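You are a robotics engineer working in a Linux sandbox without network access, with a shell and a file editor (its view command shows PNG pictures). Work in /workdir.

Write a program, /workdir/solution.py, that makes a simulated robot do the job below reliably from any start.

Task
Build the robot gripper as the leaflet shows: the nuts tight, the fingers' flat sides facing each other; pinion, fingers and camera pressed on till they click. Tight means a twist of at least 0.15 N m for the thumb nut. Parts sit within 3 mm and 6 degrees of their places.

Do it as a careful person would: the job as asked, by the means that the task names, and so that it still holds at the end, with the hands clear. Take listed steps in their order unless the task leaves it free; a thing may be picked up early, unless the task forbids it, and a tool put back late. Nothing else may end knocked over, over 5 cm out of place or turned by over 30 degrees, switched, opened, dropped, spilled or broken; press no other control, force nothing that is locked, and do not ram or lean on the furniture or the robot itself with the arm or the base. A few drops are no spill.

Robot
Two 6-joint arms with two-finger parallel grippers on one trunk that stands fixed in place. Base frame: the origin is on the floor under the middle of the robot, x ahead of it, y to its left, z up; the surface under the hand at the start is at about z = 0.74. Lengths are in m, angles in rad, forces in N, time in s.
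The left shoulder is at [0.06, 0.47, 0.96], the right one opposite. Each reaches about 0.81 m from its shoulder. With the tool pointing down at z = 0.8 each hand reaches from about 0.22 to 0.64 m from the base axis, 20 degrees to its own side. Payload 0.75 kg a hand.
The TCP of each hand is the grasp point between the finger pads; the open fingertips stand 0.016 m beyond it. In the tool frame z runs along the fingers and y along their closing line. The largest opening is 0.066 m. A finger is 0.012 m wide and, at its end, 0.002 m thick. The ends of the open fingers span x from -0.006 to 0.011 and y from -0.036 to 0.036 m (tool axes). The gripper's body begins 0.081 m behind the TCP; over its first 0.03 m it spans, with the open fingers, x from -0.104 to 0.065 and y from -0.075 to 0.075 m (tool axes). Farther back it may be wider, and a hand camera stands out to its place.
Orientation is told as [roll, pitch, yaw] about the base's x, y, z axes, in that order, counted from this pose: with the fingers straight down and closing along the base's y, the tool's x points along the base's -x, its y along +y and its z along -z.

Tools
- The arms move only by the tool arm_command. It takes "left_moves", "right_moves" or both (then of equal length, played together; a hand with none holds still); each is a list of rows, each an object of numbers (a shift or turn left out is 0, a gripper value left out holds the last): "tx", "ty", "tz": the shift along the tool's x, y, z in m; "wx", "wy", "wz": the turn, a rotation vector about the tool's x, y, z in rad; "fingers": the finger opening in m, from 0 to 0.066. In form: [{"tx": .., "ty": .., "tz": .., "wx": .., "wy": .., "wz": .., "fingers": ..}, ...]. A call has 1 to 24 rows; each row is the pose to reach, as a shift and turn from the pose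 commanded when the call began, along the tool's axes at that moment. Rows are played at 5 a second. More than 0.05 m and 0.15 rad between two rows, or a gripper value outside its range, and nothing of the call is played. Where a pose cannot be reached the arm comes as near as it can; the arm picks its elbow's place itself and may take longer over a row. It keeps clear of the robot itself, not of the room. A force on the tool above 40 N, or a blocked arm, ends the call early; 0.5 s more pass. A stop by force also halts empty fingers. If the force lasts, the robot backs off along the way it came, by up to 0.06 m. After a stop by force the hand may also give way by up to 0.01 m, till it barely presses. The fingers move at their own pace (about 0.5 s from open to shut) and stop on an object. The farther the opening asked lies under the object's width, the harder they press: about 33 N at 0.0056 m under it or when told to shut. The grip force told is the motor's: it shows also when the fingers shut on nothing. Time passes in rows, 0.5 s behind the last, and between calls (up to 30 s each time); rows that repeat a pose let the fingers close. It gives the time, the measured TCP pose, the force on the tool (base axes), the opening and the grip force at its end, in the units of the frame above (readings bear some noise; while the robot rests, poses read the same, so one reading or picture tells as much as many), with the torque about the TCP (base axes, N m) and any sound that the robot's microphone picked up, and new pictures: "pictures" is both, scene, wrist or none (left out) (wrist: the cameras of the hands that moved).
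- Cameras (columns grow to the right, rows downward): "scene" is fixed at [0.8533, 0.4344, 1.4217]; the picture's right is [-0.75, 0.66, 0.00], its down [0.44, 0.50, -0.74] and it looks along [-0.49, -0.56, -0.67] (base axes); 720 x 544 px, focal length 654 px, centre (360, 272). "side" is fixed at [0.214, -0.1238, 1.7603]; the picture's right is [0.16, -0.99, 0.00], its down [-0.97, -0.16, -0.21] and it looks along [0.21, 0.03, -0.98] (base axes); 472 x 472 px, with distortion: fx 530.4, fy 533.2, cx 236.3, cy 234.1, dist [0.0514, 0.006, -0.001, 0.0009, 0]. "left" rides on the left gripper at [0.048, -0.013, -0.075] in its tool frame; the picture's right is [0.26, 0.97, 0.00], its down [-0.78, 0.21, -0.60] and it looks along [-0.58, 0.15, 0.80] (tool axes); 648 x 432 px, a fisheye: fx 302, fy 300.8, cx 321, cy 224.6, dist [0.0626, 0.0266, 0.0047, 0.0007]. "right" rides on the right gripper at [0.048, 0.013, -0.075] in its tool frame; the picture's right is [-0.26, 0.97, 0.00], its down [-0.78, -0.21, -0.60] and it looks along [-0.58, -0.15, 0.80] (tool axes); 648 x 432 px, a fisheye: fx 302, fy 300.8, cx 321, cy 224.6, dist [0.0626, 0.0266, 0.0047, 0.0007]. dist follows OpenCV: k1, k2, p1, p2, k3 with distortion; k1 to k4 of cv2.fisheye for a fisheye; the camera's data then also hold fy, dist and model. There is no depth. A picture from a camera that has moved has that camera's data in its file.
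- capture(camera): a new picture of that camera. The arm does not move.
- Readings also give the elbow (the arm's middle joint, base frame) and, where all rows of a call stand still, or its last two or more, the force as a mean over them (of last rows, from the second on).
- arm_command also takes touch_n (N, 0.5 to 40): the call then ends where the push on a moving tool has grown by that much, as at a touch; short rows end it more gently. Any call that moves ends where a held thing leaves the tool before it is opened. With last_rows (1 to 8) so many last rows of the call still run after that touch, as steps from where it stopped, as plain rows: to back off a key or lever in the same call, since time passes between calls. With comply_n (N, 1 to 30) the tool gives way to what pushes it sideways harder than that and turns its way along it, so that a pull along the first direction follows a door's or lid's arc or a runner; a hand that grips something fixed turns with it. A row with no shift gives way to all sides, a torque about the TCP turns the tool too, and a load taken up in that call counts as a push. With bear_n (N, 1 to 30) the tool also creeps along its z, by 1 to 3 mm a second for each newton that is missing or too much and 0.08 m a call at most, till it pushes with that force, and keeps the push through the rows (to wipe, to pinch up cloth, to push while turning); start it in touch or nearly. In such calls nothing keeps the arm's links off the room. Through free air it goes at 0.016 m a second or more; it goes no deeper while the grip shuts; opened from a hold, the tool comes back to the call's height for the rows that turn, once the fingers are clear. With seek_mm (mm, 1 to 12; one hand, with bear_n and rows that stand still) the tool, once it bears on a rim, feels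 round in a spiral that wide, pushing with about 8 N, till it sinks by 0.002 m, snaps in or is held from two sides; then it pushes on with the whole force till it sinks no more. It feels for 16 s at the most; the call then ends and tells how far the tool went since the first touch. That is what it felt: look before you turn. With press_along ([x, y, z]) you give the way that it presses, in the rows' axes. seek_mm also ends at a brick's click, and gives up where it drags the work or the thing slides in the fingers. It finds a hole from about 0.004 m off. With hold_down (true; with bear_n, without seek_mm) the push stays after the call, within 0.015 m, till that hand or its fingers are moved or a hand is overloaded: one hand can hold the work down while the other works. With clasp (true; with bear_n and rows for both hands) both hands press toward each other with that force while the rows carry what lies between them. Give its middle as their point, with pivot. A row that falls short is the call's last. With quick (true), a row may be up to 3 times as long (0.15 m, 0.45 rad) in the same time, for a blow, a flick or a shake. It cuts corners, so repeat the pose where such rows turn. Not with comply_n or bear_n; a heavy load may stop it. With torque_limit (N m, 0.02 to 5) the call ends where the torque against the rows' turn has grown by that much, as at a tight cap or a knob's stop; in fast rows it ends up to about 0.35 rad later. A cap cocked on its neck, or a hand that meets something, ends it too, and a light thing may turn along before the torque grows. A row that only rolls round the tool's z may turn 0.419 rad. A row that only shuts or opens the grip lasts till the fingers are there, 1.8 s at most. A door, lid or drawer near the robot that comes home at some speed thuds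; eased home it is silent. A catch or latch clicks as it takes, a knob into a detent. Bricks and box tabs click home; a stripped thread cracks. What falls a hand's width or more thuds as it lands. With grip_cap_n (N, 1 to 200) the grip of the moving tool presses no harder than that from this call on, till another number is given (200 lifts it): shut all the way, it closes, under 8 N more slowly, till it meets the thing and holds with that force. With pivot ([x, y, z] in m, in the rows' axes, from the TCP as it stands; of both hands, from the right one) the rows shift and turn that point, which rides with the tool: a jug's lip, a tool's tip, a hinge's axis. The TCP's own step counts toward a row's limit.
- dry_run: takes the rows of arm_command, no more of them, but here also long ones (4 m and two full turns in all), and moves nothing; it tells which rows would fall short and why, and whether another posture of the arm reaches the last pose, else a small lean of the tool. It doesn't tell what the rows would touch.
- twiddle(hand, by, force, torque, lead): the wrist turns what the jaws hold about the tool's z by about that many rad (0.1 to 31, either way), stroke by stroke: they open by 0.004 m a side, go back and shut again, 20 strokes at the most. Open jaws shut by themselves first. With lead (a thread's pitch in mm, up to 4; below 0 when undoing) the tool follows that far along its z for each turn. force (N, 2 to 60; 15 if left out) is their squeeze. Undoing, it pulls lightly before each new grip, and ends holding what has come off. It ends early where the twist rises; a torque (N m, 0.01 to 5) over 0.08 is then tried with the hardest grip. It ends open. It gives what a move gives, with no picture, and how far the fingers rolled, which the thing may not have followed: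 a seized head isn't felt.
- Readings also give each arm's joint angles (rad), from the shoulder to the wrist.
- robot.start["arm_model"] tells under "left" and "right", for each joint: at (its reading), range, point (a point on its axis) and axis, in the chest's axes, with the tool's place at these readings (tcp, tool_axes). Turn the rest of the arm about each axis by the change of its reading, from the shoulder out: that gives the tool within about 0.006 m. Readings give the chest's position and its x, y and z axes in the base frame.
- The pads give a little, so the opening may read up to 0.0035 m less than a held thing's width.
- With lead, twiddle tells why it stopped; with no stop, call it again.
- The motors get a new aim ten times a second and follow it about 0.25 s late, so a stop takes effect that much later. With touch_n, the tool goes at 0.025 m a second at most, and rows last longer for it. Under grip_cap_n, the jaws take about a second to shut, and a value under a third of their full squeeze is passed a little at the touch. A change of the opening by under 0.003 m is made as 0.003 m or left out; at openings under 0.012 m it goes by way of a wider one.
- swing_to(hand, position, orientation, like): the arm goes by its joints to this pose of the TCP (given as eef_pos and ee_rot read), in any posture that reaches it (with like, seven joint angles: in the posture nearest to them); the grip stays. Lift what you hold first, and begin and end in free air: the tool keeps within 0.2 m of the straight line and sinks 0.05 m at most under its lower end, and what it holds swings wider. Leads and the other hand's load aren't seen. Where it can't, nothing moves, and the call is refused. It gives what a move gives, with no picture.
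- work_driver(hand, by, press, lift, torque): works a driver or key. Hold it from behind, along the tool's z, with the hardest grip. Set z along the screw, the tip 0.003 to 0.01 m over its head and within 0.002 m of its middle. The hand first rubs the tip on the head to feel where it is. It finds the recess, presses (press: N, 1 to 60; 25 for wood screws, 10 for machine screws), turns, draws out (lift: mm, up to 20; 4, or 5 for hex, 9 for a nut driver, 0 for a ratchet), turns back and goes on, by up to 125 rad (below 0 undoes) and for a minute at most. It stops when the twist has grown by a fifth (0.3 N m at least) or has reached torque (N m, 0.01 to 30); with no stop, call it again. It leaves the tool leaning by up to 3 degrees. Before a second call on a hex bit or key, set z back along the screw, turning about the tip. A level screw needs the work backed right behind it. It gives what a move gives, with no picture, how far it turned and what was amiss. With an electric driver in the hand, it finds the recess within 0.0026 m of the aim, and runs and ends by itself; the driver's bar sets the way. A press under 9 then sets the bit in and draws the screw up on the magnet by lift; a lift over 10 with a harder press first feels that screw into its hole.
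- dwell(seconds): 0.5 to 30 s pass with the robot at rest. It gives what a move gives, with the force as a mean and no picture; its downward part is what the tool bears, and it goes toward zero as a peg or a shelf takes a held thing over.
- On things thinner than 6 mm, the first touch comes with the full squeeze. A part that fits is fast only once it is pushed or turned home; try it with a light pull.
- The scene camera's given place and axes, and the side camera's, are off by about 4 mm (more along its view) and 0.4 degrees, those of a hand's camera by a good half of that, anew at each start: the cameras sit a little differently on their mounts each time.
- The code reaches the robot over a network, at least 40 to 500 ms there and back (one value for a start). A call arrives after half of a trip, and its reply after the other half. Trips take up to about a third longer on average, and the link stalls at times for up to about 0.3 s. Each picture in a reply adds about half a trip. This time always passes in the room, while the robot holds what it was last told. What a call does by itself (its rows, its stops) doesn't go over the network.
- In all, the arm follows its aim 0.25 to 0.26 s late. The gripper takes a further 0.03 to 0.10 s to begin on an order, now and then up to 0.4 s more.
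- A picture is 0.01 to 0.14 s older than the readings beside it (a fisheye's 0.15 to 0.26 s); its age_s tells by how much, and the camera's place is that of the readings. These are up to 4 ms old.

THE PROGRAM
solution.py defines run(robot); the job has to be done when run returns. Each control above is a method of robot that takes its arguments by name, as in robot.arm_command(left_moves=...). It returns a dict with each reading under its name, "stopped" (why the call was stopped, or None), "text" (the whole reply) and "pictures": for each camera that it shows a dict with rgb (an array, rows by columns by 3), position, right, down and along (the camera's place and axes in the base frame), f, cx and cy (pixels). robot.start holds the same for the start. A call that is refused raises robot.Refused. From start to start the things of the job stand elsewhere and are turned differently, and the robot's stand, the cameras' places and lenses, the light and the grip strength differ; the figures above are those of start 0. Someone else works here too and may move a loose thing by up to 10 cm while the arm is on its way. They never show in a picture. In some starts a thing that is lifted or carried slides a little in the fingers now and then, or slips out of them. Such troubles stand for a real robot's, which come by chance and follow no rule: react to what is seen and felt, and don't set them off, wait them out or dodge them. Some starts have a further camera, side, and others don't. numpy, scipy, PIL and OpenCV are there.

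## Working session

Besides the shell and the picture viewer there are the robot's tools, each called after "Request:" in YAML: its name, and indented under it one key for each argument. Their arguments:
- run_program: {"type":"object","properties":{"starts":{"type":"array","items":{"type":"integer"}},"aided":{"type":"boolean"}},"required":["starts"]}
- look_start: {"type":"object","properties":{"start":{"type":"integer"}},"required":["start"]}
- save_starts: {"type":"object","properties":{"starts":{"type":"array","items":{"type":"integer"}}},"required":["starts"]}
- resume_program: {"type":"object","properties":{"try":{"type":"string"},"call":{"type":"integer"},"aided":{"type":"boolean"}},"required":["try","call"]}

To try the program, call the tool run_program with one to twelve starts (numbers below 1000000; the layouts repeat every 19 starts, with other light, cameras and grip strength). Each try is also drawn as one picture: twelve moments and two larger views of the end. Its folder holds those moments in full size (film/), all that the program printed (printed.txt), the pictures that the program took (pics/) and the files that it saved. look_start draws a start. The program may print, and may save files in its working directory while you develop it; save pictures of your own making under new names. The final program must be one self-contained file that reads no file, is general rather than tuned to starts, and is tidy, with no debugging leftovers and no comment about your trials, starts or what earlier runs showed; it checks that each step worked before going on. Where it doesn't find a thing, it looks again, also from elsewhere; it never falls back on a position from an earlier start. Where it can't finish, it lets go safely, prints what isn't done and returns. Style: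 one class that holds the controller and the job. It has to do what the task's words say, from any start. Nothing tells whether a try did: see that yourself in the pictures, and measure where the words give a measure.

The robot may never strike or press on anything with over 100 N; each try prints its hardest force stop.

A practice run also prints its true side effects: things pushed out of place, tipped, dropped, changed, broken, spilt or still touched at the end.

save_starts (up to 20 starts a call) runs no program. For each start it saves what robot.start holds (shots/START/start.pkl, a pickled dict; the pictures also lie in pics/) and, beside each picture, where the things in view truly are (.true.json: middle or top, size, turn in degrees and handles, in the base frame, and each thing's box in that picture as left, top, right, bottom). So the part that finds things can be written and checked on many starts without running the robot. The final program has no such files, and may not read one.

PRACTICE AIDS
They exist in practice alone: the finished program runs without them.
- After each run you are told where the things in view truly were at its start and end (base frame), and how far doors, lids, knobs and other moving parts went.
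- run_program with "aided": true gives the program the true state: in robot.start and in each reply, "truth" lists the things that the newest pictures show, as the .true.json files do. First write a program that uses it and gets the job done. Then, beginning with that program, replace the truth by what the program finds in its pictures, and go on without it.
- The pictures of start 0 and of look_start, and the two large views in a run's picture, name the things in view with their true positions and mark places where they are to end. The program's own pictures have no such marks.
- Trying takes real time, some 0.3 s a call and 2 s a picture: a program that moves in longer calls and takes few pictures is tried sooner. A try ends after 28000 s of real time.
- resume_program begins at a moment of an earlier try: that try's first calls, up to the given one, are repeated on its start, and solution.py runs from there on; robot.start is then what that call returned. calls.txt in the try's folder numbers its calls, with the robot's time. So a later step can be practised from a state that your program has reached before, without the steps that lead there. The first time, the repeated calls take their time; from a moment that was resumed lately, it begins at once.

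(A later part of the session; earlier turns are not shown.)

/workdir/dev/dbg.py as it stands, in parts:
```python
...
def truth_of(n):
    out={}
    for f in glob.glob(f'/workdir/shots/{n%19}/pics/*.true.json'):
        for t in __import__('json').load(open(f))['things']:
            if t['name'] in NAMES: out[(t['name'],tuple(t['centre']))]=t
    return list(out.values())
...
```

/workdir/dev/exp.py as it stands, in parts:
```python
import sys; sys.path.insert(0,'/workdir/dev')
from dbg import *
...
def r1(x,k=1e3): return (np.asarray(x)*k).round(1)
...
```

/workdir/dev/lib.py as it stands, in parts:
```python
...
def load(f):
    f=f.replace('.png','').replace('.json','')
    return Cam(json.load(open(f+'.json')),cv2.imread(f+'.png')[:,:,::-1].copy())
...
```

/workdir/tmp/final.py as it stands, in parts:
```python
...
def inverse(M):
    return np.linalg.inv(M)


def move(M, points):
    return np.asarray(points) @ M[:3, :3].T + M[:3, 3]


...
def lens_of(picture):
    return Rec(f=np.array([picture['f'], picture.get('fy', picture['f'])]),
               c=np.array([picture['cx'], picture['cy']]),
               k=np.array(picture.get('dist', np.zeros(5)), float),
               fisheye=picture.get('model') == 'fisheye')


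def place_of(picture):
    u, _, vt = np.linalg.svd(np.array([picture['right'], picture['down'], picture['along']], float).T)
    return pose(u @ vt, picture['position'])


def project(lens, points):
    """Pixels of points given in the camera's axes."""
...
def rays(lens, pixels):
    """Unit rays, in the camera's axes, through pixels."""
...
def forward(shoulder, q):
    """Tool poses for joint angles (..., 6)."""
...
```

View /workdir/tmp/a.png

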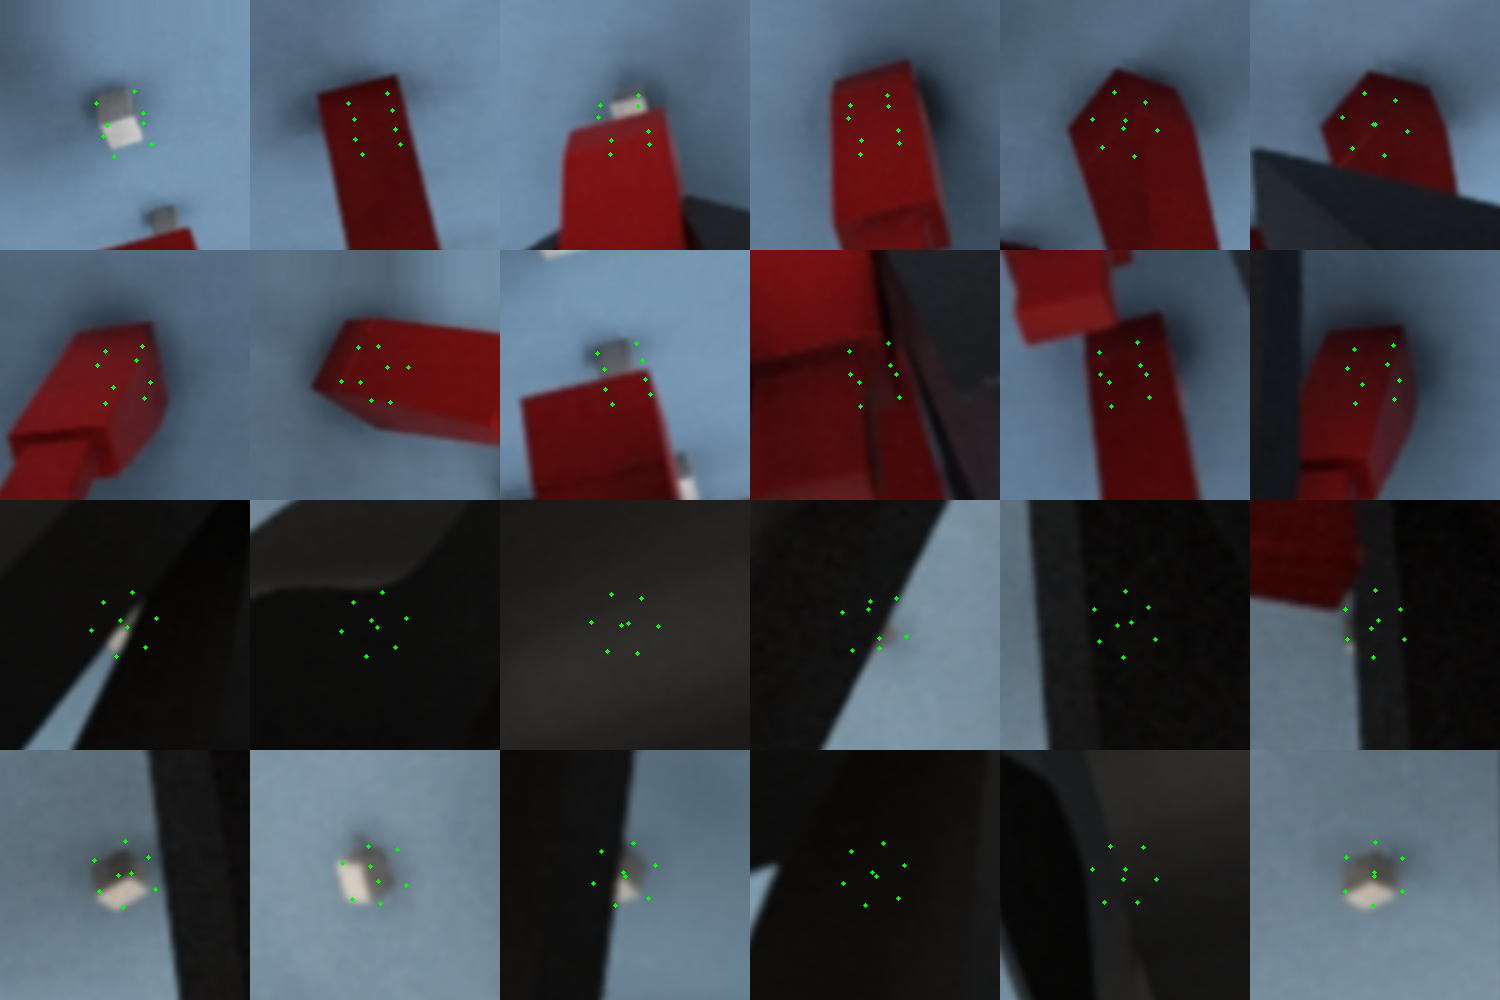

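```bash
cd /workdir; python - <<'E'
import sys; sys.path.insert(0,'/workdir/dev')
from exp import *
import re
o=pickle.load(open('runs/036_start11/dry.pkl','rb')); sh=np.array([0.06,0.47,0.96])
for qs,t in o:
    if 'short' in t:
        r=int(re.search(r'\(row (\d+)',t).group(1)); q=qs[r-1]; M=forward(sh,q); w=move(M,(0,0,-HAND))
        print(r,q.round(2),'tcp',r1(M[:3,3]).round(),'wrist',r1(w).round(),'rear',r1(move(M,(-0.104,0,-0.11))).round(),t[t.index('(row')+7:][:75])
E
```

```text
21 [-0.59 -0.91  1.8   0.52  1.26  2.25] tcp [350. 388. 817.] wrist [373. 259. 968.] rear [259. 314. 913.] : joint 6 at its end (1 is at the shoulder); short by 0.002 m and 1.222 rad
23 [-0.4  -0.3   0.72 -0.57  1.85  2.85] tcp [436. 200. 806.] wrist [583. 251. 932.] rear [447. 246. 950.] : joint 6 at its end (1 is at the shoulder); short by 0.002 m and 0.454 rad
21 [-0.78 -0.65  1.22  0.36  1.26  2.25] tcp [428. 202. 799.] wrist [413. 122. 981.] rear [316. 164. 893.] : joint 6 at its end (1 is at the shoulder); short by 0.001 m and 1.047 rad
17 [-1.11 -0.68  1.32  1.25  0.2   1.05] tcp [374. -75. 847.] wrist [274.  42. 974.] rear [235. -15. 855.] : joint 2 at its end (1 is at the shoulder); short by 0.002 m and 3.648 rad
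21 [-0.41 -1.24  2.12  0.83  0.56  2.25] tcp [407. 404. 843.] wrist [ 327.  353. 1019.] rear [268. 403. 904.] : joint 6 at its end (1 is at the shoulder); short by 0.001 m and 0.716 rad
20 [-0.93 -1.03  1.65  0.51  0.93  1.95] tcp [372. 182. 865.] wrist [ 300.  148. 1048.] rear [236. 171. 929.] : joint 6 at its end (1 is at the shoulder); short by 0.001 m and 1.134 rad
23 [-0.32 -0.4   1.    0.04  1.88  2.85] tcp [418. 362. 787.] wrist [564. 305. 911.] rear [429. 320. 932.] : joint 6 at its end (1 is at the shoulder); short by 0.001 m and 0.419 rad
4 [ 0.4  -1.26  2.28 -0.79  1.31 -2.85] tcp [261. 406. 880.] wrist [290. 567. 996.] rear [ 199.  464. 1005.]  joint 6 at its end (1 is at the shoulder); short by 0.002 m and 0.454 rad;
19 [-1.31 -1.16  2.04  0.74  1.38  1.65] tcp [246. 288. 889.] wrist [ 142.  168. 1010.] rear [100. 260. 916.] : joint 6 at its end (1 is at the shoulder); short by 0.001 m and 1.553 rad
21 [-1.07 -0.44  0.59  0.46  1.44  2.25] tcp [412.  10. 868.] wrist [ 334.  -34. 1047.] rear [275.  15. 933.] : joint 2 at its end (1 is at the shoulder); short by 0.001 m and 5.236 rad
20 [-1.24 -0.46  0.73  0.59  1.08  1.95] tcp [350. -81. 848.] wrist [ 240.  -64. 1015.] rear [206. -46. 883.] : joint 2 at its end (1 is at the shoulder); short by 0.001 m and 5.184 rad
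19 [-1.06 -0.86  1.45  0.91  1.07  1.65] tcp [410. 130. 881.] wrist [ 280.   79. 1024.] rear [260. 118. 894.] : joint 6 at its end (1 is at the shoulder); short by 0.002 m and 1.361 rad
23 [-0.56 -0.38  1.05 -0.46  1.86  2.85] tcp [329. 203. 787.] wrist [502. 196. 887.] rear [373. 214. 932.] : joint 6 at its end (1 is at the shoulder); short by 0.001 m and 0.436 rad
14 [-1.38 -0.42  0.98  1.1   0.84  0.15] tcp [ 307. -102.  796.] wrist [162. -53. 924.] rear [ 174. -161.  840.] : the arm would meet the robot's body; short by 0.0 m and 0.192 rad; anothe
4 [-0.76 -0.94  1.92 -1.39  0.7  -2.85] tcp [274.  95. 819.] wrist [313. 232. 958.] rear [195. 169. 925.]  joint 6 at its end (1 is at the shoulder); short by 0.009 m and 0.541 rad;
4 [ 0.08 -1.08  1.81 -0.58  1.16 -2.85] tcp [392. 396. 862.] wrist [ 427.  499. 1029.] rear [310. 448. 978.]  joint 6 at its end (1 is at the shoulder); short by 0.004 m and 0.436 rad;
18 [-1.19 -1.22  2.06  1.14  1.01  1.35] tcp [321. 225. 896.] wrist [ 172.  186. 1023.] rear [170. 232. 894.] : joint 6 at its end (1 is at the shoulder); short by 0.001 m and 1.431 rad
4 [-0.22 -1.02  1.73 -1.05  0.96 -2.85] tcp [437. 238. 888.] wrist [ 437.  384. 1025.] rear [335. 307. 976.]  joint 6 at its end (1 is at the shoulder); short by 0.005 m and 0.454 rad;
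4 [ 0.54 -1.1   2.08 -0.82  1.15 -2.85] tcp [341. 484. 847.] wrist [322. 628. 984.] rear [257. 508. 971.]  joint 6 at its end (1 is at the shoulder); short by 0.004 m and 0.454 rad;
21 [-1.06 -0.72  1.02  0.24  1.65  2.25] tcp [320. 107. 892.] wrist [ 314.   20. 1072.] rear [215.  78. 996.] : joint 6 at its end (1 is at the shoulder); short by 0.001 m and 1.047 rad
23 [-0.59 -0.54  0.88 -0.59  1.37  2.85] tcp [437.  84. 850.] wrist [ 512.  165. 1016.] rear [382. 150. 974.] : joint 6 at its end (1 is at the shoulder); short by 0.002 m and 0.454 rad
3 [ 0.54 -1.14  2.26 -1.01  1.04 -2.17] tcp [322. 457. 836.] wrist [280. 603. 967.] rear [201. 502. 916.]  joint 6 at its end (1 is at the shoulder); short by 0.012 m and 1.152 rad;
22 [-0.72 -0.39  0.86  0.52  1.8   2.55] tcp [450. 260. 811.] wrist [475. 109. 939.] rear [364. 184. 910.] : joint 6 at its end (1 is at the shoulder); short by 0.001 m and 0.855 rad
22 [-0.81 -0.55  0.92 -0.23  1.52  2.55] tcp [356.  92. 827.] wrist [ 432.   78. 1011.] rear [303. 101. 968.] : joint 6 at its end (1 is at the shoulder); short by 0.001 m and 0.733 rad
20 [-1.12 -0.67  1.14  0.74  1.39  1.95] tcp [386. 102. 871.] wrist [ 281.   14. 1016.] rear [240.  83. 905.] : joint 6 at its end (1 is at the shoulder); short by 0.002 m and 1.309 rad
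23 [-0.41 -0.27  0.66 -0.35  2.    2.85] tcp [430. 241. 800.] wrist [585. 242. 926.] rear [450. 255. 950.] : joint 6 at its end (1 is at the shoulder); short by 0.001 m and 0.401 rad
4 [ 0.74 -1.16  2.35 -0.81  1.12 -2.85] tcp [260. 476. 836.] wrist [231. 627. 963.] rear [192. 496. 969.]  the arm would meet the robot's body; short by 0.005 m and 0.942 rad; anoth
22 [-1.04 -0.38  0.91 -0.27  0.25  2.55] tcp [ 399. -128.  786.] wrist [337.   2. 924.] rear [272. -52. 816.] : joint 2 at its end (1 is at the shoulder); short by 0.001 m and 4.59 rad;
23 [-0.24 -0.91  1.99  0.29  1.15  2.85] tcp [281. 469. 782.] wrist [380. 391. 936.] rear [249. 430. 924.] : joint 6 at its end (1 is at the shoulder); short by 0.002 m and 0.506 rad
18 [-1.17 -0.6   1.36  0.57  1.69  1.35] tcp [290. 199. 823.] wrist [242.  36. 928.] rear [177.  98. 824.] : the arm would meet the robot's body; short by 0.001 m and 0.367 rad; anot
22 [-0.71 -0.51  0.94  0.64  1.93  2.55] tcp [447. 286. 878.] wrist [471. 120. 986.] rear [359. 196. 962.] : joint 6 at its end (1 is at the shoulder); short by 0.001 m and 0.873 rad
22 [-0.83 -0.47  1.12 -0.56  1.47  2.55] tcp [271.  84. 773.] wrist [407.  93. 919.] rear [269.  93. 924.] : joint 6 at its end (1 is at the shoulder); short by 0.001 m and 0.838 rad
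22 [-0.29 -1.24  2.26  0.61  0.39  2.55] tcp [360. 425. 804.] wrist [305. 396. 994.] rear [233. 437. 885.] : joint 6 at its end (1 is at the shoulder); short by 0.002 m and 0.454 rad
22 [-0.97 -0.38  0.55 -0.87  1.5   2.55] tcp [256. -90. 895.] wrist [ 386.  -10. 1024.] rear [ 248.   -5. 1020.] : the arm is stretched; short by 0.002 m and 2.81 rad; another posture of t
4 [-0.66 -0.8   1.82 -1.33  0.98 -2.85] tcp [274. 101. 807.] wrist [354. 244. 923.] rear [227. 192. 919.]  joint 6 at its end (1 is at the shoulder); short by 0.011 m and 0.646 rad;
23 [-0.29 -1.36  2.21  0.24  1.06  2.85] tcp [261. 452. 847.] wrist [ 311.  395. 1032.] rear [190. 432. 979.] : joint 6 at its end (1 is at the shoulder); short by 0.002 m and 0.436 rad
4 [-1.4  -0.38  1.11  1.62  0.62 -2.85] tcp [ 283. -134.  769.] wrist [147. -30. 873.] rear [283. -44. 890.]  the arm would meet the robot's body; short by 0.041 m and 0.07 rad; no cle
22 [-0.35 -0.78  1.65  0.66  1.44  2.55] tcp [390. 478. 824.] wrist [445. 328. 944.] rear [323. 390. 927.] : joint 6 at its end (1 is at the shoulder); short by 0.003 m and 0.908 rad
22 [-0.53 -0.65  1.05  0.23  1.44  2.55] tcp [486. 272. 842.] wrist [ 508.  207. 1030.] rear [395. 234. 957.] : joint 6 at its end (1 is at the shoulder); short by 0.001 m and 0.716 rad
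21 [-1.05 -0.52  0.6  -0.3   1.43  2.25] tcp [295. -60. 898.] wrist [ 339.  -21. 1088.] rear [ 219.  -23. 1023.] : joint 2 at its end (1 is at the shoulder); short by 0.003 m and 2.234 rad
21 [-0.86 -0.93  1.91  0.09  0.93  2.25] tcp [255. 266. 766.] wrist [288. 206. 954.] rear [171. 233. 888.] : the arm would meet the robot's body; short by 0.0 m and 2.025 rad; anothe
23 [-0.58 -1.    1.61 -0.36  1.35  2.85] tcp [311. 225. 873.] wrist [ 404.  244. 1048.] rear [ 271.  253. 1016.] : joint 6 at its end (1 is at the shoulder); short by 0.001 m and 0.436 rad
17 [-0.69 -0.79  1.96  1.6   0.82  1.05] tcp [454. 335. 778.] wrist [317. 258. 901.] rear [305. 311. 775.] : the arm can't take that pose from this posture; short by 0.0 m and 1.937 
4 [-0.48 -1.13  2.26 -1.13  0.48 -2.85] tcp [286. 258. 787.] wrist [290. 350. 964.] rear [188. 285. 899.]  joint 6 at its end (1 is at the shoulder); short by 0.006 m and 0.349 rad;
20 [-0.96 -0.97  1.7   0.63  0.75  1.95] tcp [376. 161. 836.] wrist [ 288.  146. 1015.] rear [236. 177. 892.] : joint 6 at its end (1 is at the shoulder); short by 0.003 m and 0.995 rad
20 [-1.02 -0.61  1.13  0.38  0.46  1.95] tcp [413. -46. 822.] wrist [326.  34. 983.] rear [274.  -0. 861.] : joint 2 at its end (1 is at the shoulder); short by 0.002 m and 3.7 rad; 
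4 [-0.3  -1.09  2.25 -1.4   0.47 -2.85] tcp [339. 289. 788.] wrist [310. 392. 957.] rear [243. 285. 905.]  joint 6 at its end (1 is at the shoulder); short by 0.006 m and 0.314 rad;
21 [-0.89 -0.43  0.64  0.02  1.84  2.25] tcp [364. 101. 846.] wrist [ 419.   25. 1022.] rear [295.  53. 972.] : joint 6 at its end (1 is at the shoulder); short by 0.001 m and 1.03 rad;
4 [-0.15 -0.71  1.67 -0.92  1.37 -2.85] tcp [364. 266. 814.] wrist [460. 409. 915.] rear [332. 359. 928.]  joint 6 at its end (1 is at the shoulder); short by 0.007 m and 0.593 rad;
4 [ 0.09 -1.15  1.95 -0.51  0.33 -2.85] tcp [486. 475. 850.] wrist [ 392.  498. 1025.] rear [345. 460. 902.]  joint 6 at its end (1 is at the shoulder); short by 0.003 m and 0.157 rad;
23 [-0.81 -0.74  1.33 -0.66  1.16  2.85] tcp [296.  59. 836.] wrist [ 387.  126. 1000.] rear [254. 123. 966.] : joint 6 at its end (1 is at the shoulder); short by 0.002 m and 0.471 rad
22 [-0.43 -1.07  2.06  0.66  1.39  2.55] tcp [295. 495. 862.] wrist [344. 340. 978.] rear [228. 412. 970.] : joint 6 at its end (1 is at the shoulder); short by 0.002 m and 0.873 rad
23 [-0.52 -0.33  0.7  -0.62  1.77  2.85] tcp [417. 136. 818.] wrist [555. 189. 953.] rear [418. 193. 958.] : joint 6 at its end (1 is at the shoulder); short by 0.002 m and 0.471 rad
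19 [-1.05 -1.29  2.16  0.63  0.51  1.65] tcp [276. 211. 840.] wrist [ 200.  228. 1024.] rear [138. 227. 902.] : joint 6 at its end (1 is at the shoulder); short by 0.001 m and 1.047 rad
22 [-0.73 -0.99  1.46 -0.05  1.4   2.55] tcp [334. 210. 890.] wrist [ 384.  179. 1080.] rear [ 262.  203. 1023.] : joint 6 at its end (1 is at the shoulder); short by 0.001 m and 0.733 rad
4 [ 0.16 -0.68  1.46 -0.58  1.13 -2.85] tcp [476. 438. 774.] wrist [505. 543. 940.] rear [392. 481. 892.]  joint 6 at its end (1 is at the shoulder); short by 0.007 m and 0.454 rad;
23 [-0.61 -0.35  0.61 -0.24  1.52  2.85] tcp [472. 122. 797.] wrist [532. 137. 987.] rear [409. 161. 929.] : joint 6 at its end (1 is at the shoulder); short by 0.001 m and 0.401 rad
19 [-1.12 -0.97  1.61  0.66  0.62  1.65] tcp [336.  62. 860.] wrist [ 240.   98. 1032.] rear [193.  89. 903.] : joint 6 at its end (1 is at the shoulder); short by 0.001 m and 1.047 rad
4 [ 0.21 -1.15  1.93 -0.66  1.09 -2.85] tcp [380. 427. 863.] wrist [ 391.  540. 1027.] rear [288. 464. 977.]  joint 6 at its end (1 is at the shoulder); short by 0.004 m and 0.419 rad;
4 [ 0.21 -1.    2.17 -1.07  0.72 -2.85] tcp [363. 417. 779.] wrist [337. 530. 942.] rear [278. 411. 905.]  joint 6 at its end (1 is at the shoulder); short by 0.006 m and 0.401 rad;
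17 [-0.78 -1.22  2.23  1.63  0.22  1.05] tcp [353. 239. 830.] wrist [248. 283. 994.] rear [212. 282. 861.] : joint 6 at its end (1 is at the shoulder); short by 0.002 m and 0.506 rad
23 [-0.52 -1.07  1.73 -0.36  1.17  2.85] tcp [326. 244. 862.] wrist [ 394.  280. 1046.] rear [266. 272. 998.] : joint 6 at its end (1 is at the shoulder); short by 0.001 m and 0.436 rad
23 [-0.45 -0.9   1.59  0.24  1.3   2.85] tcp [390. 362. 830.] wrist [ 440.  288. 1008.] rear [322. 342. 964.] : joint 6 at its end (1 is at the shoulder); short by 0.001 m and 0.419 rad
22 [-0.75 -0.78  1.43 -0.29  1.54  2.55] tcp [273. 191. 836.] wrist [393. 158. 992.] rear [257. 173. 985.] : joint 6 at its end (1 is at the shoulder); short by 0.001 m and 0.803 rad
20 [-0.61 -1.08  2.13  0.91  0.9   1.95] tcp [353. 416. 814.] wrist [300. 303. 969.] rear [224. 375. 880.] : joint 6 at its end (1 is at the shoulder); short by 0.003 m and 1.379 rad
21 [-0.84 -0.55  0.92  0.47  1.12  2.25] tcp [496. 104. 830.] wrist [ 421.   67. 1011.] rear [359. 102. 893.] : joint 6 at its end (1 is at the shoulder); short by 0.001 m and 0.908 rad
20 [-0.62 -1.09  2.03  1.05  1.23  1.95] tcp [386. 439. 880.] wrist [320. 285. 990.] rear [252. 379. 916.] : joint 6 at its end (1 is at the shoulder); short by 0.002 m and 1.344 rad
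20 [-0.83 -0.64  1.38  0.63  0.62  1.95] tcp [463. 131. 760.] wrist [374. 126. 940.] rear [321. 142. 814.] : joint 6 at its end (1 is at the shoulder); short by 0.001 m and 0.942 rad
4 [-1.39 -0.31  0.68  0.7   1.53 -2.85] tcp [281. -20. 800.] wrist [164. -91. 945.] rear [226.  31. 931.]  the arm would meet the robot's body; short by 0.018 m and 0.052 rad; no cl
4 [-0.61 -1.33  2.39 -1.84  0.27 -2.85] tcp [297. 240. 834.] wrist [240. 343. 995.] rear [195. 224. 945.]  joint 6 at its end (1 is at the shoulder); short by 0.005 m and 0.157 rad;
22 [-0.81 -0.48  0.76 -0.27  1.01  2.55] tcp [452.  -9. 830.] wrist [ 446.   64. 1016.] rear [345.  41. 925.] : joint 2 at its end (1 is at the shoulder); short by 0.002 m and 3.194 rad
4 [ 0.33 -1.03  1.87 -0.76  0.8  -2.85] tcp [446. 499. 826.] wrist [ 398.  587. 1000.] rear [333. 490. 927.]  joint 6 at its end (1 is at the shoulder); short by 0.005 m and 0.349 rad;
23 [-0.59 -0.43  0.79 -0.41  1.16  2.85] tcp [494.  89. 795.] wrist [523. 158. 980.] rear [408. 144. 907.] : joint 6 at its end (1 is at the shoulder); short by 0.002 m and 0.401 rad
22 [-0.43 -1.37  2.04  0.52  0.69  2.55] tcp [404. 383. 890.] wrist [ 331.  347. 1073.] rear [268. 387. 957.] : joint 6 at its end (1 is at the shoulder); short by 0.002 m and 0.506 rad
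20 [-0.91 -0.96  1.68  0.7   1.1   1.95] tcp [381. 242. 850.] wrist [ 305.  154. 1012.] rear [243. 215. 905.] : joint 6 at its end (1 is at the shoulder); short by 0.001 m and 1.274 rad
4 [ 0.26 -0.65  1.33 -0.61  1.52 -2.85] tcp [457. 457. 822.] wrist [520. 592. 955.] rear [399. 529. 942.]  joint 6 at its end (1 is at the shoulder); short by 0.007 m and 0.471 rad;
23 [-0.53 -0.81  1.57  0.1   1.75  2.85] tcp [299. 352. 859.] wrist [428. 253. 975.] rear [ 302.  301. 1001.] : joint 6 at its end (1 is at the shoulder); short by 0.002 m and 0.454 rad
22 [-0.84 -0.18  0.33  0.39  1.82  2.55] tcp [464. 131. 798.] wrist [460.  26. 968.] rear [360.  94. 902.] : joint 2 at its end (1 is at the shoulder); short by 0.002 m and 5.847 rad
20 [-0.65 -1.46  2.27  0.84  0.3   1.95] tcp [360. 297. 881.] wrist [ 251.  324. 1046.] rear [216. 330. 914.] : joint 6 at its end (1 is at the shoulder); short by 0.002 m and 0.471 rad
19 [-1.16 -0.21  0.61  0.96  0.8   1.65] tcp [436. -99. 779.] wrist [290. -58. 909.] rear [290. -62. 772.] : joint 2 at its end (1 is at the shoulder); short by 0.002 m and 5.812 rad
20 [-0.69 -0.68  1.7   0.85  1.31  1.95] tcp [395. 382. 787.] wrist [366. 218. 898.] rear [276. 304. 838.] : joint 6 at its end (1 is at the shoulder); short by 0.002 m and 1.693 rad
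20 [-0.54 -0.87  1.9   1.05  0.97  1.95] tcp [425. 417. 798.] wrist [361. 289. 937.] rear [291. 372. 853.] : joint 6 at its end (1 is at the shoulder); short by 0.002 m and 1.466 rad
< truncated lines 83-136 >
...tcp [259. 187. 764.] wrist [273. 108. 947.] rear [184.  84. 845.] : the arm would meet the robot's body; short by 0.0 m and 0.07 rad; another
17 [-0.93 -0.76  1.54  1.63  0.41  1.05] tcp [465.  64. 833.] wrist [321. 122. 958.] rear [322. 112. 822.] : joint 6 at its end (1 is at the shoulder); short by 0.003 m and 0.75 rad;
23 [-0.82 -0.63  1.33 -0.41  1.09  2.85] tcp [310.  99. 764.] wrist [385. 122. 947.] rear [259. 144. 899.] : joint 6 at its end (1 is at the shoulder); short by 0.002 m and 0.436 rad
23 [-0.47 -1.15  1.8   0.03  1.24  2.85] tcp [332. 337. 869.] wrist [ 384.  305. 1059.] rear [ 262.  337. 1004.] : joint 6 at its end (1 is at the shoulder); short by 0.001 m and 0.419 rad
4 [-1.42 -0.84  1.8   1.31  0.86 -2.85] tcp [266.  79. 810.] wrist [116.  99. 940.] rear [249. 133. 950.]  the arm would meet the robot's body; short by 0.019 m and 0.052 rad; no cl
4 [-1.31 -0.53  1.48  1.39  0.99 -2.85] tcp [341.  48. 765.] wrist [172.  45. 872.] rear [297.  93. 902.]  the arm would meet the robot's body; short by 0.008 m and 0.017 rad; anoth
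21 [-0.6  -1.25  2.09  0.71  1.08  2.25] tcp [338. 419. 867.] wrist [ 305.  303. 1026.] rear [218. 374. 947.] : joint 6 at its end (1 is at the shoulder); short by 0.001 m and 1.047 rad
4 [ 0.31 -1.09  1.86 -0.87  1.15 -2.85] tcp [419. 440. 882.] wrist [ 399.  580. 1023.] rear [317. 475. 988.]  joint 6 at its end (1 is at the shoulder); short by 0.004 m and 0.436 rad;
22 [-0.77 -0.75  1.21  0.38  1.52  2.55] tcp [412. 230. 863.] wrist [ 412.  126. 1033.] rear [312. 198. 972.] : joint 6 at its end (1 is at the shoulder); short by 0.001 m and 0.75 rad;
18 [-1.2  -0.95  1.7   0.84  0.46  1.35] tcp [295.  38. 837.] wrist [ 202.   99. 1003.] rear [154.  75. 877.] : joint 6 at its end (1 is at the shoulder); short by 0.002 m and 1.012 rad
16 [-1.27 -0.61  1.53  0.79  1.2   0.75] tcp [298. 154. 760.] wrist [189.  58. 897.] rear [177.  63. 760.] : the arm would meet the robot's body; short by 0.001 m and 0.349 rad; anot
4 [ 0.31 -0.7   1.82 -1.32  1.09 -2.85] tcp [463. 418. 787.] wrist [409. 582. 889.] rear [373. 450. 905.]  joint 6 at its end (1 is at the shoulder); short by 0.008 m and 0.541 rad;
9 [-1.3  -0.54  1.29  1.28  0.39 -1.35] tcp [288. -91. 770.] wrist [187.   6. 912.] rear [ 261. -109.  918.]  the arm would meet the robot's body; short by 0.0 m and 0.279 rad; another
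21 [-0.55 -1.08  1.87  0.44  0.43  2.25] tcp [445. 278. 833.] wrist [ 363.  286. 1015.] rear [305. 284. 890.] : joint 6 at its end (1 is at the shoulder); short by 0.002 m and 0.593 rad
4 [-1.09 -1.07  2.14  0.53  0.79 -2.85] tcp [241. 279. 783.] wrist [196. 212. 966.] rear [236. 336. 923.]  the arm would meet the robot's body; short by 0.019 m and 0.087 rad; no cl
19 [-1.26 -0.68  1.22  0.84  1.05  1.65] tcp [341.  10. 851.] wrist [ 209.   -3. 1001.] rear [191.  28. 868.] : joint 6 at its end (1 is at the shoulder); short by 0.002 m and 1.309 rad
11 [-1.45 -0.48  0.85  0.68  1.52 -0.75] tcp [243. -17. 844.] wrist [124. -77. 992.] rear [ 240. -132.  942.] : the arm would meet the robot's body; short by 0.0 m and 0.332 rad; no cle
23 [-0.79 -0.8   1.57 -0.79  1.08  2.85] tcp [261.  91. 816.] wrist [362. 166. 971.] rear [228. 145. 954.] : joint 6 at its end (1 is at the shoulder); short by 0.001 m and 0.524 rad
4 [-0.5  -0.97  2.2  -1.93  0.44 -2.85] tcp [342. 226. 772.] wrist [301. 339. 931.] rear [264. 210. 901.]  joint 6 at its end (1 is at the shoulder); short by 0.006 m and 0.297 rad;
21 [-0.63 -1.43  2.2   0.68  0.53  2.25] tcp [362. 330. 877.] wrist [ 270.  318. 1053.] rear [223. 354. 929.] : joint 6 at its end (1 is at the shoulder); short by 0.002 m and 0.611 rad
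4 [ 0.18 -1.1   1.74 -0.27  1.44 -2.85] tcp [350. 470. 883.] wrist [ 433.  538. 1051.] rear [ 302.  516. 1019.]  joint 6 at its end (1 is at the shoulder); short by 0.003 m and 0.436 rad;
3 [ 0.25 -1.2   2.28 -1.39  0.79 -2.17] tcp [380. 409. 843.] wrist [303. 533. 979.] rear [247. 427. 912.]  joint 6 at its end (1 is at the shoulder); short by 0.013 m and 0.977 rad;
19 [-1.09 -0.67  1.41  0.75  1.16  1.65] tcp [370. 145. 795.] wrist [273.  60. 948.] rear [226. 113. 830.] : joint 6 at its end (1 is at the shoulder); short by 0.001 m and 1.606 rad
4 [-1.1  -1.07  2.19  0.77  0.7  -2.85] tcp [259. 278. 780.] wrist [187. 223. 959.] rear [259. 334. 921.]  the arm would meet the robot's body; short by 0.014 m and 0.052 rad; no cl
19 [-1.2  -1.09  1.87  0.46  0.28  1.65] tcp [249.  54. 850.] wrist [ 189.  140. 1021.] rear [118. 105. 908.] : joint 6 at its end (1 is at the shoulder); short by 0.001 m and 0.75 rad;
23 [-0.31 -1.02  2.    0.25  0.86  2.85] tcp [335. 422. 782.] wrist [371. 372. 972.] rear [255. 412. 910.] : joint 6 at its end (1 is at the shoulder); short by 0.001 m and 0.436 rad
21 [-0.88 -0.56  1.    0.43  1.19  2.25] tcp [454. 113. 812.] wrist [397.  61. 996.] rear [324. 105. 888.] : joint 6 at its end (1 is at the shoulder); short by 0.002 m and 0.942 rad
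23 [-0.41 -0.59  1.3  -0.4   1.83  2.85] tcp [327. 270. 832.] wrist [500. 276. 932.] rear [371. 278. 977.] : joint 6 at its end (1 is at the shoulder); short by 0.001 m and 0.436 rad
3 [ 0.08 -1.08  2.14 -1.18  0.99 -2.17] tcp [363. 339. 843.] wrist [351. 493. 970.] rear [252. 418. 910.]  joint 6 at its end (1 is at the shoulder); short by 0.014 m and 1.274 rad;
17 [-0.93 -0.51  1.23  1.45  0.35  1.05] tcp [491.  10. 779.] wrist [355.  76. 910.] rear [344.  45. 776.] : joint 2 at its end (1 is at the shoulder); short by 0.004 m and 4.102 rad
4 [-0.23 -1.35  2.32 -1.68  0.69 -2.85] tcp [356. 271. 892.] wrist [ 290.  417. 1011.] rear [249. 286. 998.]  joint 6 at its end (1 is at the shoulder); short by 0.005 m and 0.332 rad;
4 [ 0.11 -1.07  1.7  -0.49  0.9  -2.85] tcp [476. 443. 868.] wrist [ 448.  514. 1053.] rear [358. 468. 959.]  joint 6 at its end (1 is at the shoulder); short by 0.004 m and 0.349 rad;
21 [-1.06 -0.92  1.67  0.27  1.42  2.25] tcp [253. 238. 840.] wrist [ 259.  118. 1000.] rear [157. 194. 949.] : joint 6 at its end (1 is at the shoulder); short by 0.001 m and 1.152 rad
22 [-0.17 -1.24  2.06  0.64  0.74  2.55] tcp [393. 494. 846.] wrist [ 359.  419. 1028.] rear [272. 461. 931.] : joint 6 at its end (1 is at the shoulder); short by 0.003 m and 0.611 rad
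21 [-0.88 -0.48  1.03  0.14  1.91  2.25] tcp [318. 201. 820.] wrist [397.  65. 944.] rear [267. 109. 930.] : joint 6 at its end (1 is at the shoulder); short by 0.002 m and 1.134 rad
23 [-0.57 -0.54  1.11 -0.71  1.71  2.85] tcp [336. 138. 844.] wrist [493. 190. 955.] rear [359. 192. 983.] : joint 6 at its end (1 is at the shoulder); short by 0.002 m and 0.489 rad
23 [-0.51 -0.62  1.03 -0.23  1.74  2.85] tcp [402. 227. 856.] wrist [ 518.  215. 1018.] rear [ 383.  238. 1006.] : joint 6 at its end (1 is at the shoulder); short by 0.002 m and 0.401 rad
14 [-0.83 -1.23  2.42  1.82  0.36  0.15] tcp [311. 294. 802.] wrist [204. 312. 969.] rear [170. 260. 846.] : the arm would meet the robot's body; short by 0.0 m and 0.192 rad; anothe
22 [-0.68 -0.41  0.43 -0.45  1.52  2.55] tcp [461.  33. 894.] wrist [ 511.  104. 1074.] rear [ 388.   84. 1017.] : joint 2 at its end (1 is at the shoulder); short by 0.002 m and 2.95 rad;
21 [-1.07 -0.8   1.45  0.33  1.68  2.25] tcp [270. 218. 861.] wrist [276.  72. 998.] rear [174. 156. 960.] : joint 6 at its end (1 is at the shoulder); short by 0.001 m and 1.169 rad
19 [-1.03 -0.54  1.04  1.17  1.03  1.65] tcp [495.  52. 864.] wrist [331.  20. 972.] rear [346.  60. 842.] : joint 2 at its end (1 is at the shoulder); short by 0.002 m and 5.009 rad
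19 [-0.97 -0.83  1.76  0.9   0.78  1.65] tcp [376. 200. 780.] wrist [277. 152. 946.] rear [232. 199. 826.] : joint 6 at its end (1 is at the shoulder); short by 0.003 m and 1.361 rad
21 [-0.71 -0.85  1.43  0.47  1.35  2.25] tcp [417. 281. 855.] wrist [ 404.  176. 1024.] rear [306. 226. 942.] : joint 6 at its end (1 is at the shoulder); short by 0.002 m and 1.082 rad
22 [-1.04 -0.82  1.55 -0.54  0.58  2.55] tcp [263.  17. 803.] wrist [280.  99. 984.] rear [168.  67. 910.] : joint 6 at its end (1 is at the shoulder); short by 0.001 m and 0.681 rad
16 [-0.81 -1.11  2.29  1.87  0.83  0.75] tcp [397. 318. 848.] wrist [232. 287. 957.] rear [248. 322. 824.] : joint 4 at its end (1 is at the shoulder); short by 0.002 m and 1.222 rad
18 [-0.73 -1.5   2.52  1.18  0.74  1.35] tcp [301. 423. 858.] wrist [ 193.  352. 1010.] rear [156. 387. 883.] : the arm would meet the robot's body; short by 0.0 m and 0.052 rad; anothe
21 [-0.93 -0.42  1.07  0.31  1.86  2.25] tcp [323. 215. 790.] wrist [369.  54. 900.] rear [249. 120. 884.] : joint 6 at its end (1 is at the shoulder); short by 0.002 m and 1.222 rad
23 [-0.05 -1.17  1.98  0.51  0.38  2.85] tcp [468. 487. 846.] wrist [ 386.  454. 1025.] rear [329. 492. 906.] : joint 6 at its end (1 is at the shoulder); short by 0.001 m and 0.209 rad
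21 [-0.73 -0.98  1.86  0.51  0.97  2.25] tcp [355. 313. 805.] wrist [329. 227. 984.] rear [239. 287. 899.] : joint 6 at its end (1 is at the shoulder); short by 0.002 m and 1.047 rad
4 [-0.13 -1.04  1.96 -0.86  1.11 -2.85] tcp [337. 297. 844.] wrist [393. 427. 985.] rear [272. 367. 962.]  joint 6 at its end (1 is at the shoulder); short by 0.005 m and 0.489 rad;
4 [ 0.08 -1.36  2.33 -0.89  0.73 -2.85] tcp [317. 386. 841.] wrist [ 294.  488. 1012.] rear [212. 396. 950.]  joint 6 at its end (1 is at the shoulder); short by 0.004 m and 0.349 rad;
22 [-1.07 -0.83  1.37 -0.45  0.86  2.55] tcp [246.  -5. 848.] wrist [ 284.   63. 1032.] rear [166.  57. 961.] : joint 6 at its end (1 is at the shoulder); short by 0.001 m and 0.716 rad
23 [-0.73 -0.27  0.78 -0.91  1.61  2.85] tcp [318.  24. 793.] wrist [473.  97. 895.] rear [338. 103. 921.] : joint 2 at its end (1 is at the shoulder); short by 0.002 m and 1.815 rad
22 [-0.92 -0.79  1.19 -0.3   0.88  2.55] tcp [356.   4. 873.] wrist [ 357.   78. 1059.] rear [254.  61. 969.] : joint 6 at its end (1 is at the shoulder); short by 0.001 m and 0.646 rad
21 [-1.1  -0.43  0.83  0.18  1.9   2.25] tcp [282. 109. 823.] wrist [312. -24. 969.] rear [199.  47. 934.] : joint 6 at its end (1 is at the shoulder); short by 0.002 m and 1.1 rad; 
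17 [-0.98 -1.28  2.07  1.28  0.4   1.05] tcp [351. 168. 893.] wrist [ 226.  221. 1040.] rear [202. 188. 909.] : joint 6 at its end (1 is at the shoulder); short by 0.002 m and 0.768 rad
21 [-0.96 -0.75  1.11  0.36  1.71  2.25] tcp [354. 171. 898.] wrist [ 350.   56. 1061.] rear [248. 118. 992.] : joint 6 at its end (1 is at the shoulder); short by 0.001 m and 1.1 rad; 
17 [-0.45 -1.19  2.41  1.96  0.74  1.05] tcp [398. 446. 841.] wrist [256. 376. 962.] rear [247. 441. 841.] : joint 4 at its end (1 is at the shoulder); short by 0.002 m and 1.082 rad
20 [-1.18 -0.88  1.34  0.62  1.09  1.95] tcp [340.  64. 891.] wrist [ 239.   42. 1062.] rear [197.  83. 938.] : joint 6 at its end (1 is at the shoulder); short by 0.002 m and 1.1 rad; 
22 [-0.76 -0.79  1.48 -0.33  1.3   2.55] tcp [286. 168. 813.] wrist [383. 161. 988.] rear [248. 165. 959.] : joint 6 at its end (1 is at the shoulder); short by 0.001 m and 0.803 rad
20 [-0.68 -0.84  1.64  1.03  0.84  1.95] tcp [491. 285. 825.] wrist [381. 210. 974.] rear [344. 278. 860.] : joint 6 at its end (1 is at the shoulder); short by 0.002 m and 1.1 rad; 
20 [-0.89 -1.13  1.86  0.45  0.8   1.95] tcp [343. 222. 849.] wrist [ 283.  196. 1038.] rear [211. 210. 922.] : joint 6 at its end (1 is at the shoulder); short by 0.002 m and 1.1 rad; 
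20 [-0.45 -0.96  2.05  0.9   0.84  1.95] tcp [377. 447. 784.] wrist [344. 333. 945.] rear [256. 390. 855.] : joint 6 at its end (1 is at the shoulder); short by 0.003 m and 1.501 rad
20 [-0.85 -0.74  1.19  0.75  1.07  1.95] tcp [498. 156. 875.] wrist [ 389.   99. 1032.] rear [351. 135. 906.] : joint 6 at its end (1 is at the shoulder); short by 0.001 m and 1.134 rad
23 [-0.51 -1.22  2.01 -0.11  1.18  2.85] tcp [259. 336. 851.] wrist [ 337.  316. 1034.] rear [208. 339. 993.] : joint 6 at its end (1 is at the shoulder); short by 0.001 m and 0.454 rad
18 [-1.31 -0.54  0.99  1.16  1.15  1.35] tcp [370. -42. 888.] wrist [198. -44. 989.] rear [223. -37. 854.] : joint 2 at its end (1 is at the shoulder); short by 0.002 m and 5.149 rad
19 [-1.05 -0.44  1.1   1.05  0.99  1.65] tcp [459.  65. 775.] wrist [315.  24. 907.] rear [308.  73. 779.] : joint 2 at its end (1 is at the shoulder); short by 0.002 m and 4.643 rad
9 [-1.34 -0.51  1.26  1.27  0.55 -1.35] tcp [290. -82. 765.] wrist [170.  -4. 904.] rear [ 254. -113.  909.]  the arm would meet the robot's body; short by 0.0 m and 0.349 rad; another
4 [-0.05 -0.82  1.71 -1.06  1.26 -2.85] tcp [414. 288. 842.] wrist [457. 451. 948.] rear [346. 370. 948.]  joint 6 at its end (1 is at the shoulder); short by 0.006 m and 0.541 rad;
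23 [-0.86 -0.63  1.26 -0.85  1.15  2.85] tcp [272.  12. 817.] wrist [379.  99. 962.] rear [243.  84. 947.] : joint 6 at its end (1 is at the shoulder); short by 0.001 m and 0.559 rad
23 [-0.68 -0.46  0.86 -0.86  1.59  2.85] tcp [353.  41. 862.] wrist [490. 126. 981.] rear [352. 125. 988.] : joint 2 at its end (1 is at the shoulder); short by 0.003 m and 1.396 rad
21 [-0.97 -0.67  0.96  0.31  0.78  2.25] tcp [448. -22. 896.] wrist [ 357.   35. 1065.] rear [310.  27. 936.] : joint 2 at its end (1 is at the shoulder); short by 0.001 m and 4.328 rad
4 [ 0.16 -1.13  2.19 -0.75  0.4  -2.85] tcp [380. 469. 785.] wrist [332. 515. 974.] rear [266. 439. 881.]  joint 6 at its end (1 is at the shoulder); short by 0.004 m and 0.244 rad;
22 [-0.79 -0.49  1.1  -0.    1.78  2.55] tcp [321. 208. 796.] wrist [424. 105. 932.] rear [295. 152. 934.] : joint 6 at its end (1 is at the shoulder); short by 0.002 m and 0.785 rad
4 [-0.07 -1.37  2.11 -0.77  0.77 -2.85] tcp [373. 352. 885.] wrist [ 342.  450. 1056.] rear [254. 384. 973.]  joint 6 at its end (1 is at the shoulder); short by 0.003 m and 0.349 rad;
21 [-0.89 -0.51  0.87  0.17  1.76  2.25] tcp [367. 146. 836.] wrist [ 406.   45. 1004.] rear [286.  86. 950.] : joint 6 at its end (1 is at the shoulder); short by 0.002 m and 1.1 rad; 
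4 [-0.06 -1.8   2.48 -0.59  0.64 -2.85] tcp [282. 390. 892.] wrist [ 223.  460. 1070.] rear [150. 415. 962.]  joint 6 at its end (1 is at the shoulder); short by 0.002 m and 0.244 rad;
17 [-1.07 -0.74  2.05  1.26  1.05  1.05] tcp [338. 306. 768.] wrist [206. 204. 877.] rear [189. 281. 764.] : joint 6 at its end (1 is at the shoulder); short by 0.002 m and 2.217 rad
19 [-1.06 -1.14  2.13  0.7   0.75  1.65] tcp [276. 267. 806.] wrist [204. 216. 985.] rear [140. 256. 871.] : joint 6 at its end (1 is at the shoulder); short by 0.001 m and 1.449 rad
22 [-0.84 -0.43  0.7  -0.43  1.37  2.55] tcp [368.  -1. 823.] wrist [ 437.   46. 1005.] rear [309.  44. 955.] : joint 6 at its end (1 is at the shoulder); short by 0.002 m and 0.768 rad
21 [-1.1  -0.19  0.6   0.57  1.83  2.25] tcp [362. 104. 770.] wrist [320. -43. 898.] rear [238.  50. 839.] : joint 2 at its end (1 is at the shoulder); short by 0.002 m and 5.812 rad
```

```bash
cd /workdir; grep -l REFUSED runs/*/calls.log; python - <<'E'
import sys; sys.path.insert(0,'/workdir/dev')
from exp import *
import re
o=pickle.load(open('runs/036_start11/dry.pkl','rb')); sh=np.array([0.06,0.47,0.96])
bad,good=[],[]
for qs,t in o:
    r=int(re.search(r'\(row (\d+)',t).group(1)) if 'short' in t else 24
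    good+=list(qs[3:r-1])
    if 'body' in t and r>3: bad.append(qs[r-1])
def feats(q,xb,zb):
    M=forward(sh,q); P=move(M,np.vstack([PALM.corners,PALM.points])); return np.maximum(P[:,0]-xb,P[:,2]-zb).min(), move(M,(0,0,-HAND))[0]
for xb,zb in((0.16,0.84),(0.17,0.84),(0.17,0.86),(0.18,0.85),(0.19,0.86)):
    B=np.array([feats(q,xb,zb) for q in bad]); G=np.array([feats(q,xb,zb) for q in good[::3]])
    print(xb,zb,'bad',[tuple(x) for x in (B*1e3).round().astype(int).tolist()]); print('   good pct',np.percentile(G[:,0],[0,1,5,10])*1e3,np.percentile(G[:,1],[0,1,5,10])*1e3)
E
```

```text
0.16 0.84 bad [(-10, 162), (19, 231), (-1, 242), (-18, 147), (21, 288), (-6, 164), (5, 159), (20, 209), (-11, 119), (7, 273), (-16, 116), (-2, 172), (-14, 189), (-8, 187), (-6, 196), (10, 124), (-8, 187), (-1, 204), (21, 193), (-13, 170)]
   good pct [-6.43  5.9  33.89 50.57] [123.71 170.2  204.63 247.83]
0.17 0.84 bad [(-14, 162), (14, 231), (-7, 242), (-26, 147), (20, 288), (-12, 164), (1, 159), (20, 209), (-16, 119), (-2, 273), (-21, 116), (-7, 172), (-24, 189), (-16, 187), (-6, 196), (10, 124), (-15, 187), (-6, 204), (21, 193), (-23, 170)]
   good pct [-16.43  -2.09  27.24  44.6 ] [123.71 170.2  204.63 247.83]
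0.17 0.86 bad [(-26, 162), (4, 231), (-15, 242), (-28, 147), (3, 288), (-21, 164), (-11, 159), (0, 209), (-28, 119), (-5, 273), (-33, 116), (-18, 172), (-24, 189), (-18, 187), (-25, 196), (-10, 124), (-21, 187), (-17, 204), (1, 193), (-23, 170)]
   good pct [-16.43  -7.41  18.85  36.64] [123.71 170.2  204.63 247.83]
0.18 0.85 bad [(-24, 162), (4, 231), (-17, 242), (-36, 147), (10, 288), (-22, 164), (-9, 159), (10, 209), (-26, 119), (-12, 273), (-31, 116), (-17, 172), (-34, 189), (-26, 187), (-16, 196), (0, 124), (-25, 187), (-16, 204), (11, 193), (-33, 170)]
   good pct [-26.43 -12.09  17.24  34.6 ] [123.71 170.2  204.63 247.83]
0.19 0.86 bad [(-34, 162), (-6, 231), (-27, 242), (-46, 147), (0, 288), (-32, 164), (-19, 159), (0, 209), (-36, 119), (-22, 273), (-41, 116), (-27, 172), (-44, 189), (-36, 187), (-26, 196), (-10, 124), (-35, 187), (-26, 204), (1, 193), (-43, 170)]
   good pct [-36.43 -22.09   7.24  24.6 ] [123.71 170.2  204.63 247.83]
```

```bash
cd /workdir; cat > dev/t_leaf.py <<'E'
import sys; sys.path.insert(0,'/workdir/dev')
from exp import *
import json
def base_of(n):
    t=[x['centre'] for x in truth_of(n) if x['name']=='keeper strip']
    f=[x['centre'] for x in truth_of(n) if x['name']=='finger']
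    f=np.mean(f,0); return np.array([f[0]+0.0305,f[1]+0.1825,0.75])
def cam(n,name='scene'):
    d=json.load(open('/workdir/shots/%d/pics/000_%s.json'%(n,name))); return lens_of(d),place_of(d),cv2.imread('/workdir/shots/%d/pics/000_%s.png'%(n,name))
def draw(n,lines,name='scene'):
    L,C,im=cam(n,name); b=base_of(n)
    for P in lines:
        px=project(L,move(inverse(C),b+np.array(P)*1e-3)); cv2.polylines(im,[(px*16).astype(np.int32)],True,(0,0,255),1,cv2.LINE_AA,4)
    return im
if __name__=='__main__':
    L,C,im=cam(11); b=base_of(11); print(b)
    for px in ((434,441),(578,525),(675,305),(190,388),(379,499),(574,191),(435,146)):
        w=C[:3,:3]@rays(L,np.array(px,float)); p=C[:3,3]+w*((0.742 if px[0]>400 and px[1]>300 else 0.75)-C[2,3])/w[2]; print(px,r1(p-b))
    for px,y in(((606,372),-190),((714,155),190)):
        w=C[:3,:3]@rays(L,np.array(px,float)); p=C[:3,3]+w*(b[1]+y*1e-3-C[1,3])/w[1]; print(px,r1(p-b))
E
python dev/t_leaf.py
```

```text
[0.46 0.1  0.75]
(434, 441) [ 127.7 -240.7   -8. ]
(578, 525) [ 316.4 -250.8   -8. ]
(675, 305) [333.9 169.8  -8. ]
(190, 388) [-185.9 -347.3    0. ]
(379, 499) [ 110.3 -347.8    0. ]
(574, 191) [108.3 368.3   0. ]
(435, 146) [-183.8  370.7    0. ]
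(606, 372) [ 280.  -190.   181.2]
(714, 155) [297.6 190.  238.7]
```

```bash
cd /workdir; python - <<'E'
import sys; sys.path.insert(0,'/workdir/dev')
from t_leaf import *
ims=[]
for n in (0,1,7,12,13,17):
    h=235; face=[(140,-h,-10),(140,h,-10),(258,h,310),(258,-h,310)]
    ims.append(draw(n,[face,[(-185,-360,0),(115,-360,0),(115,360,0),(-185,360,0)]]))
cv2.imwrite('tmp/a.png',cv2.resize(np.vstack([np.hstack(ims[:3]),np.hstack(ims[3:])]),None,fx=0.85,fy=0.85,interpolation=cv2.INTER_AREA))
E
```

```text
(no output)
```

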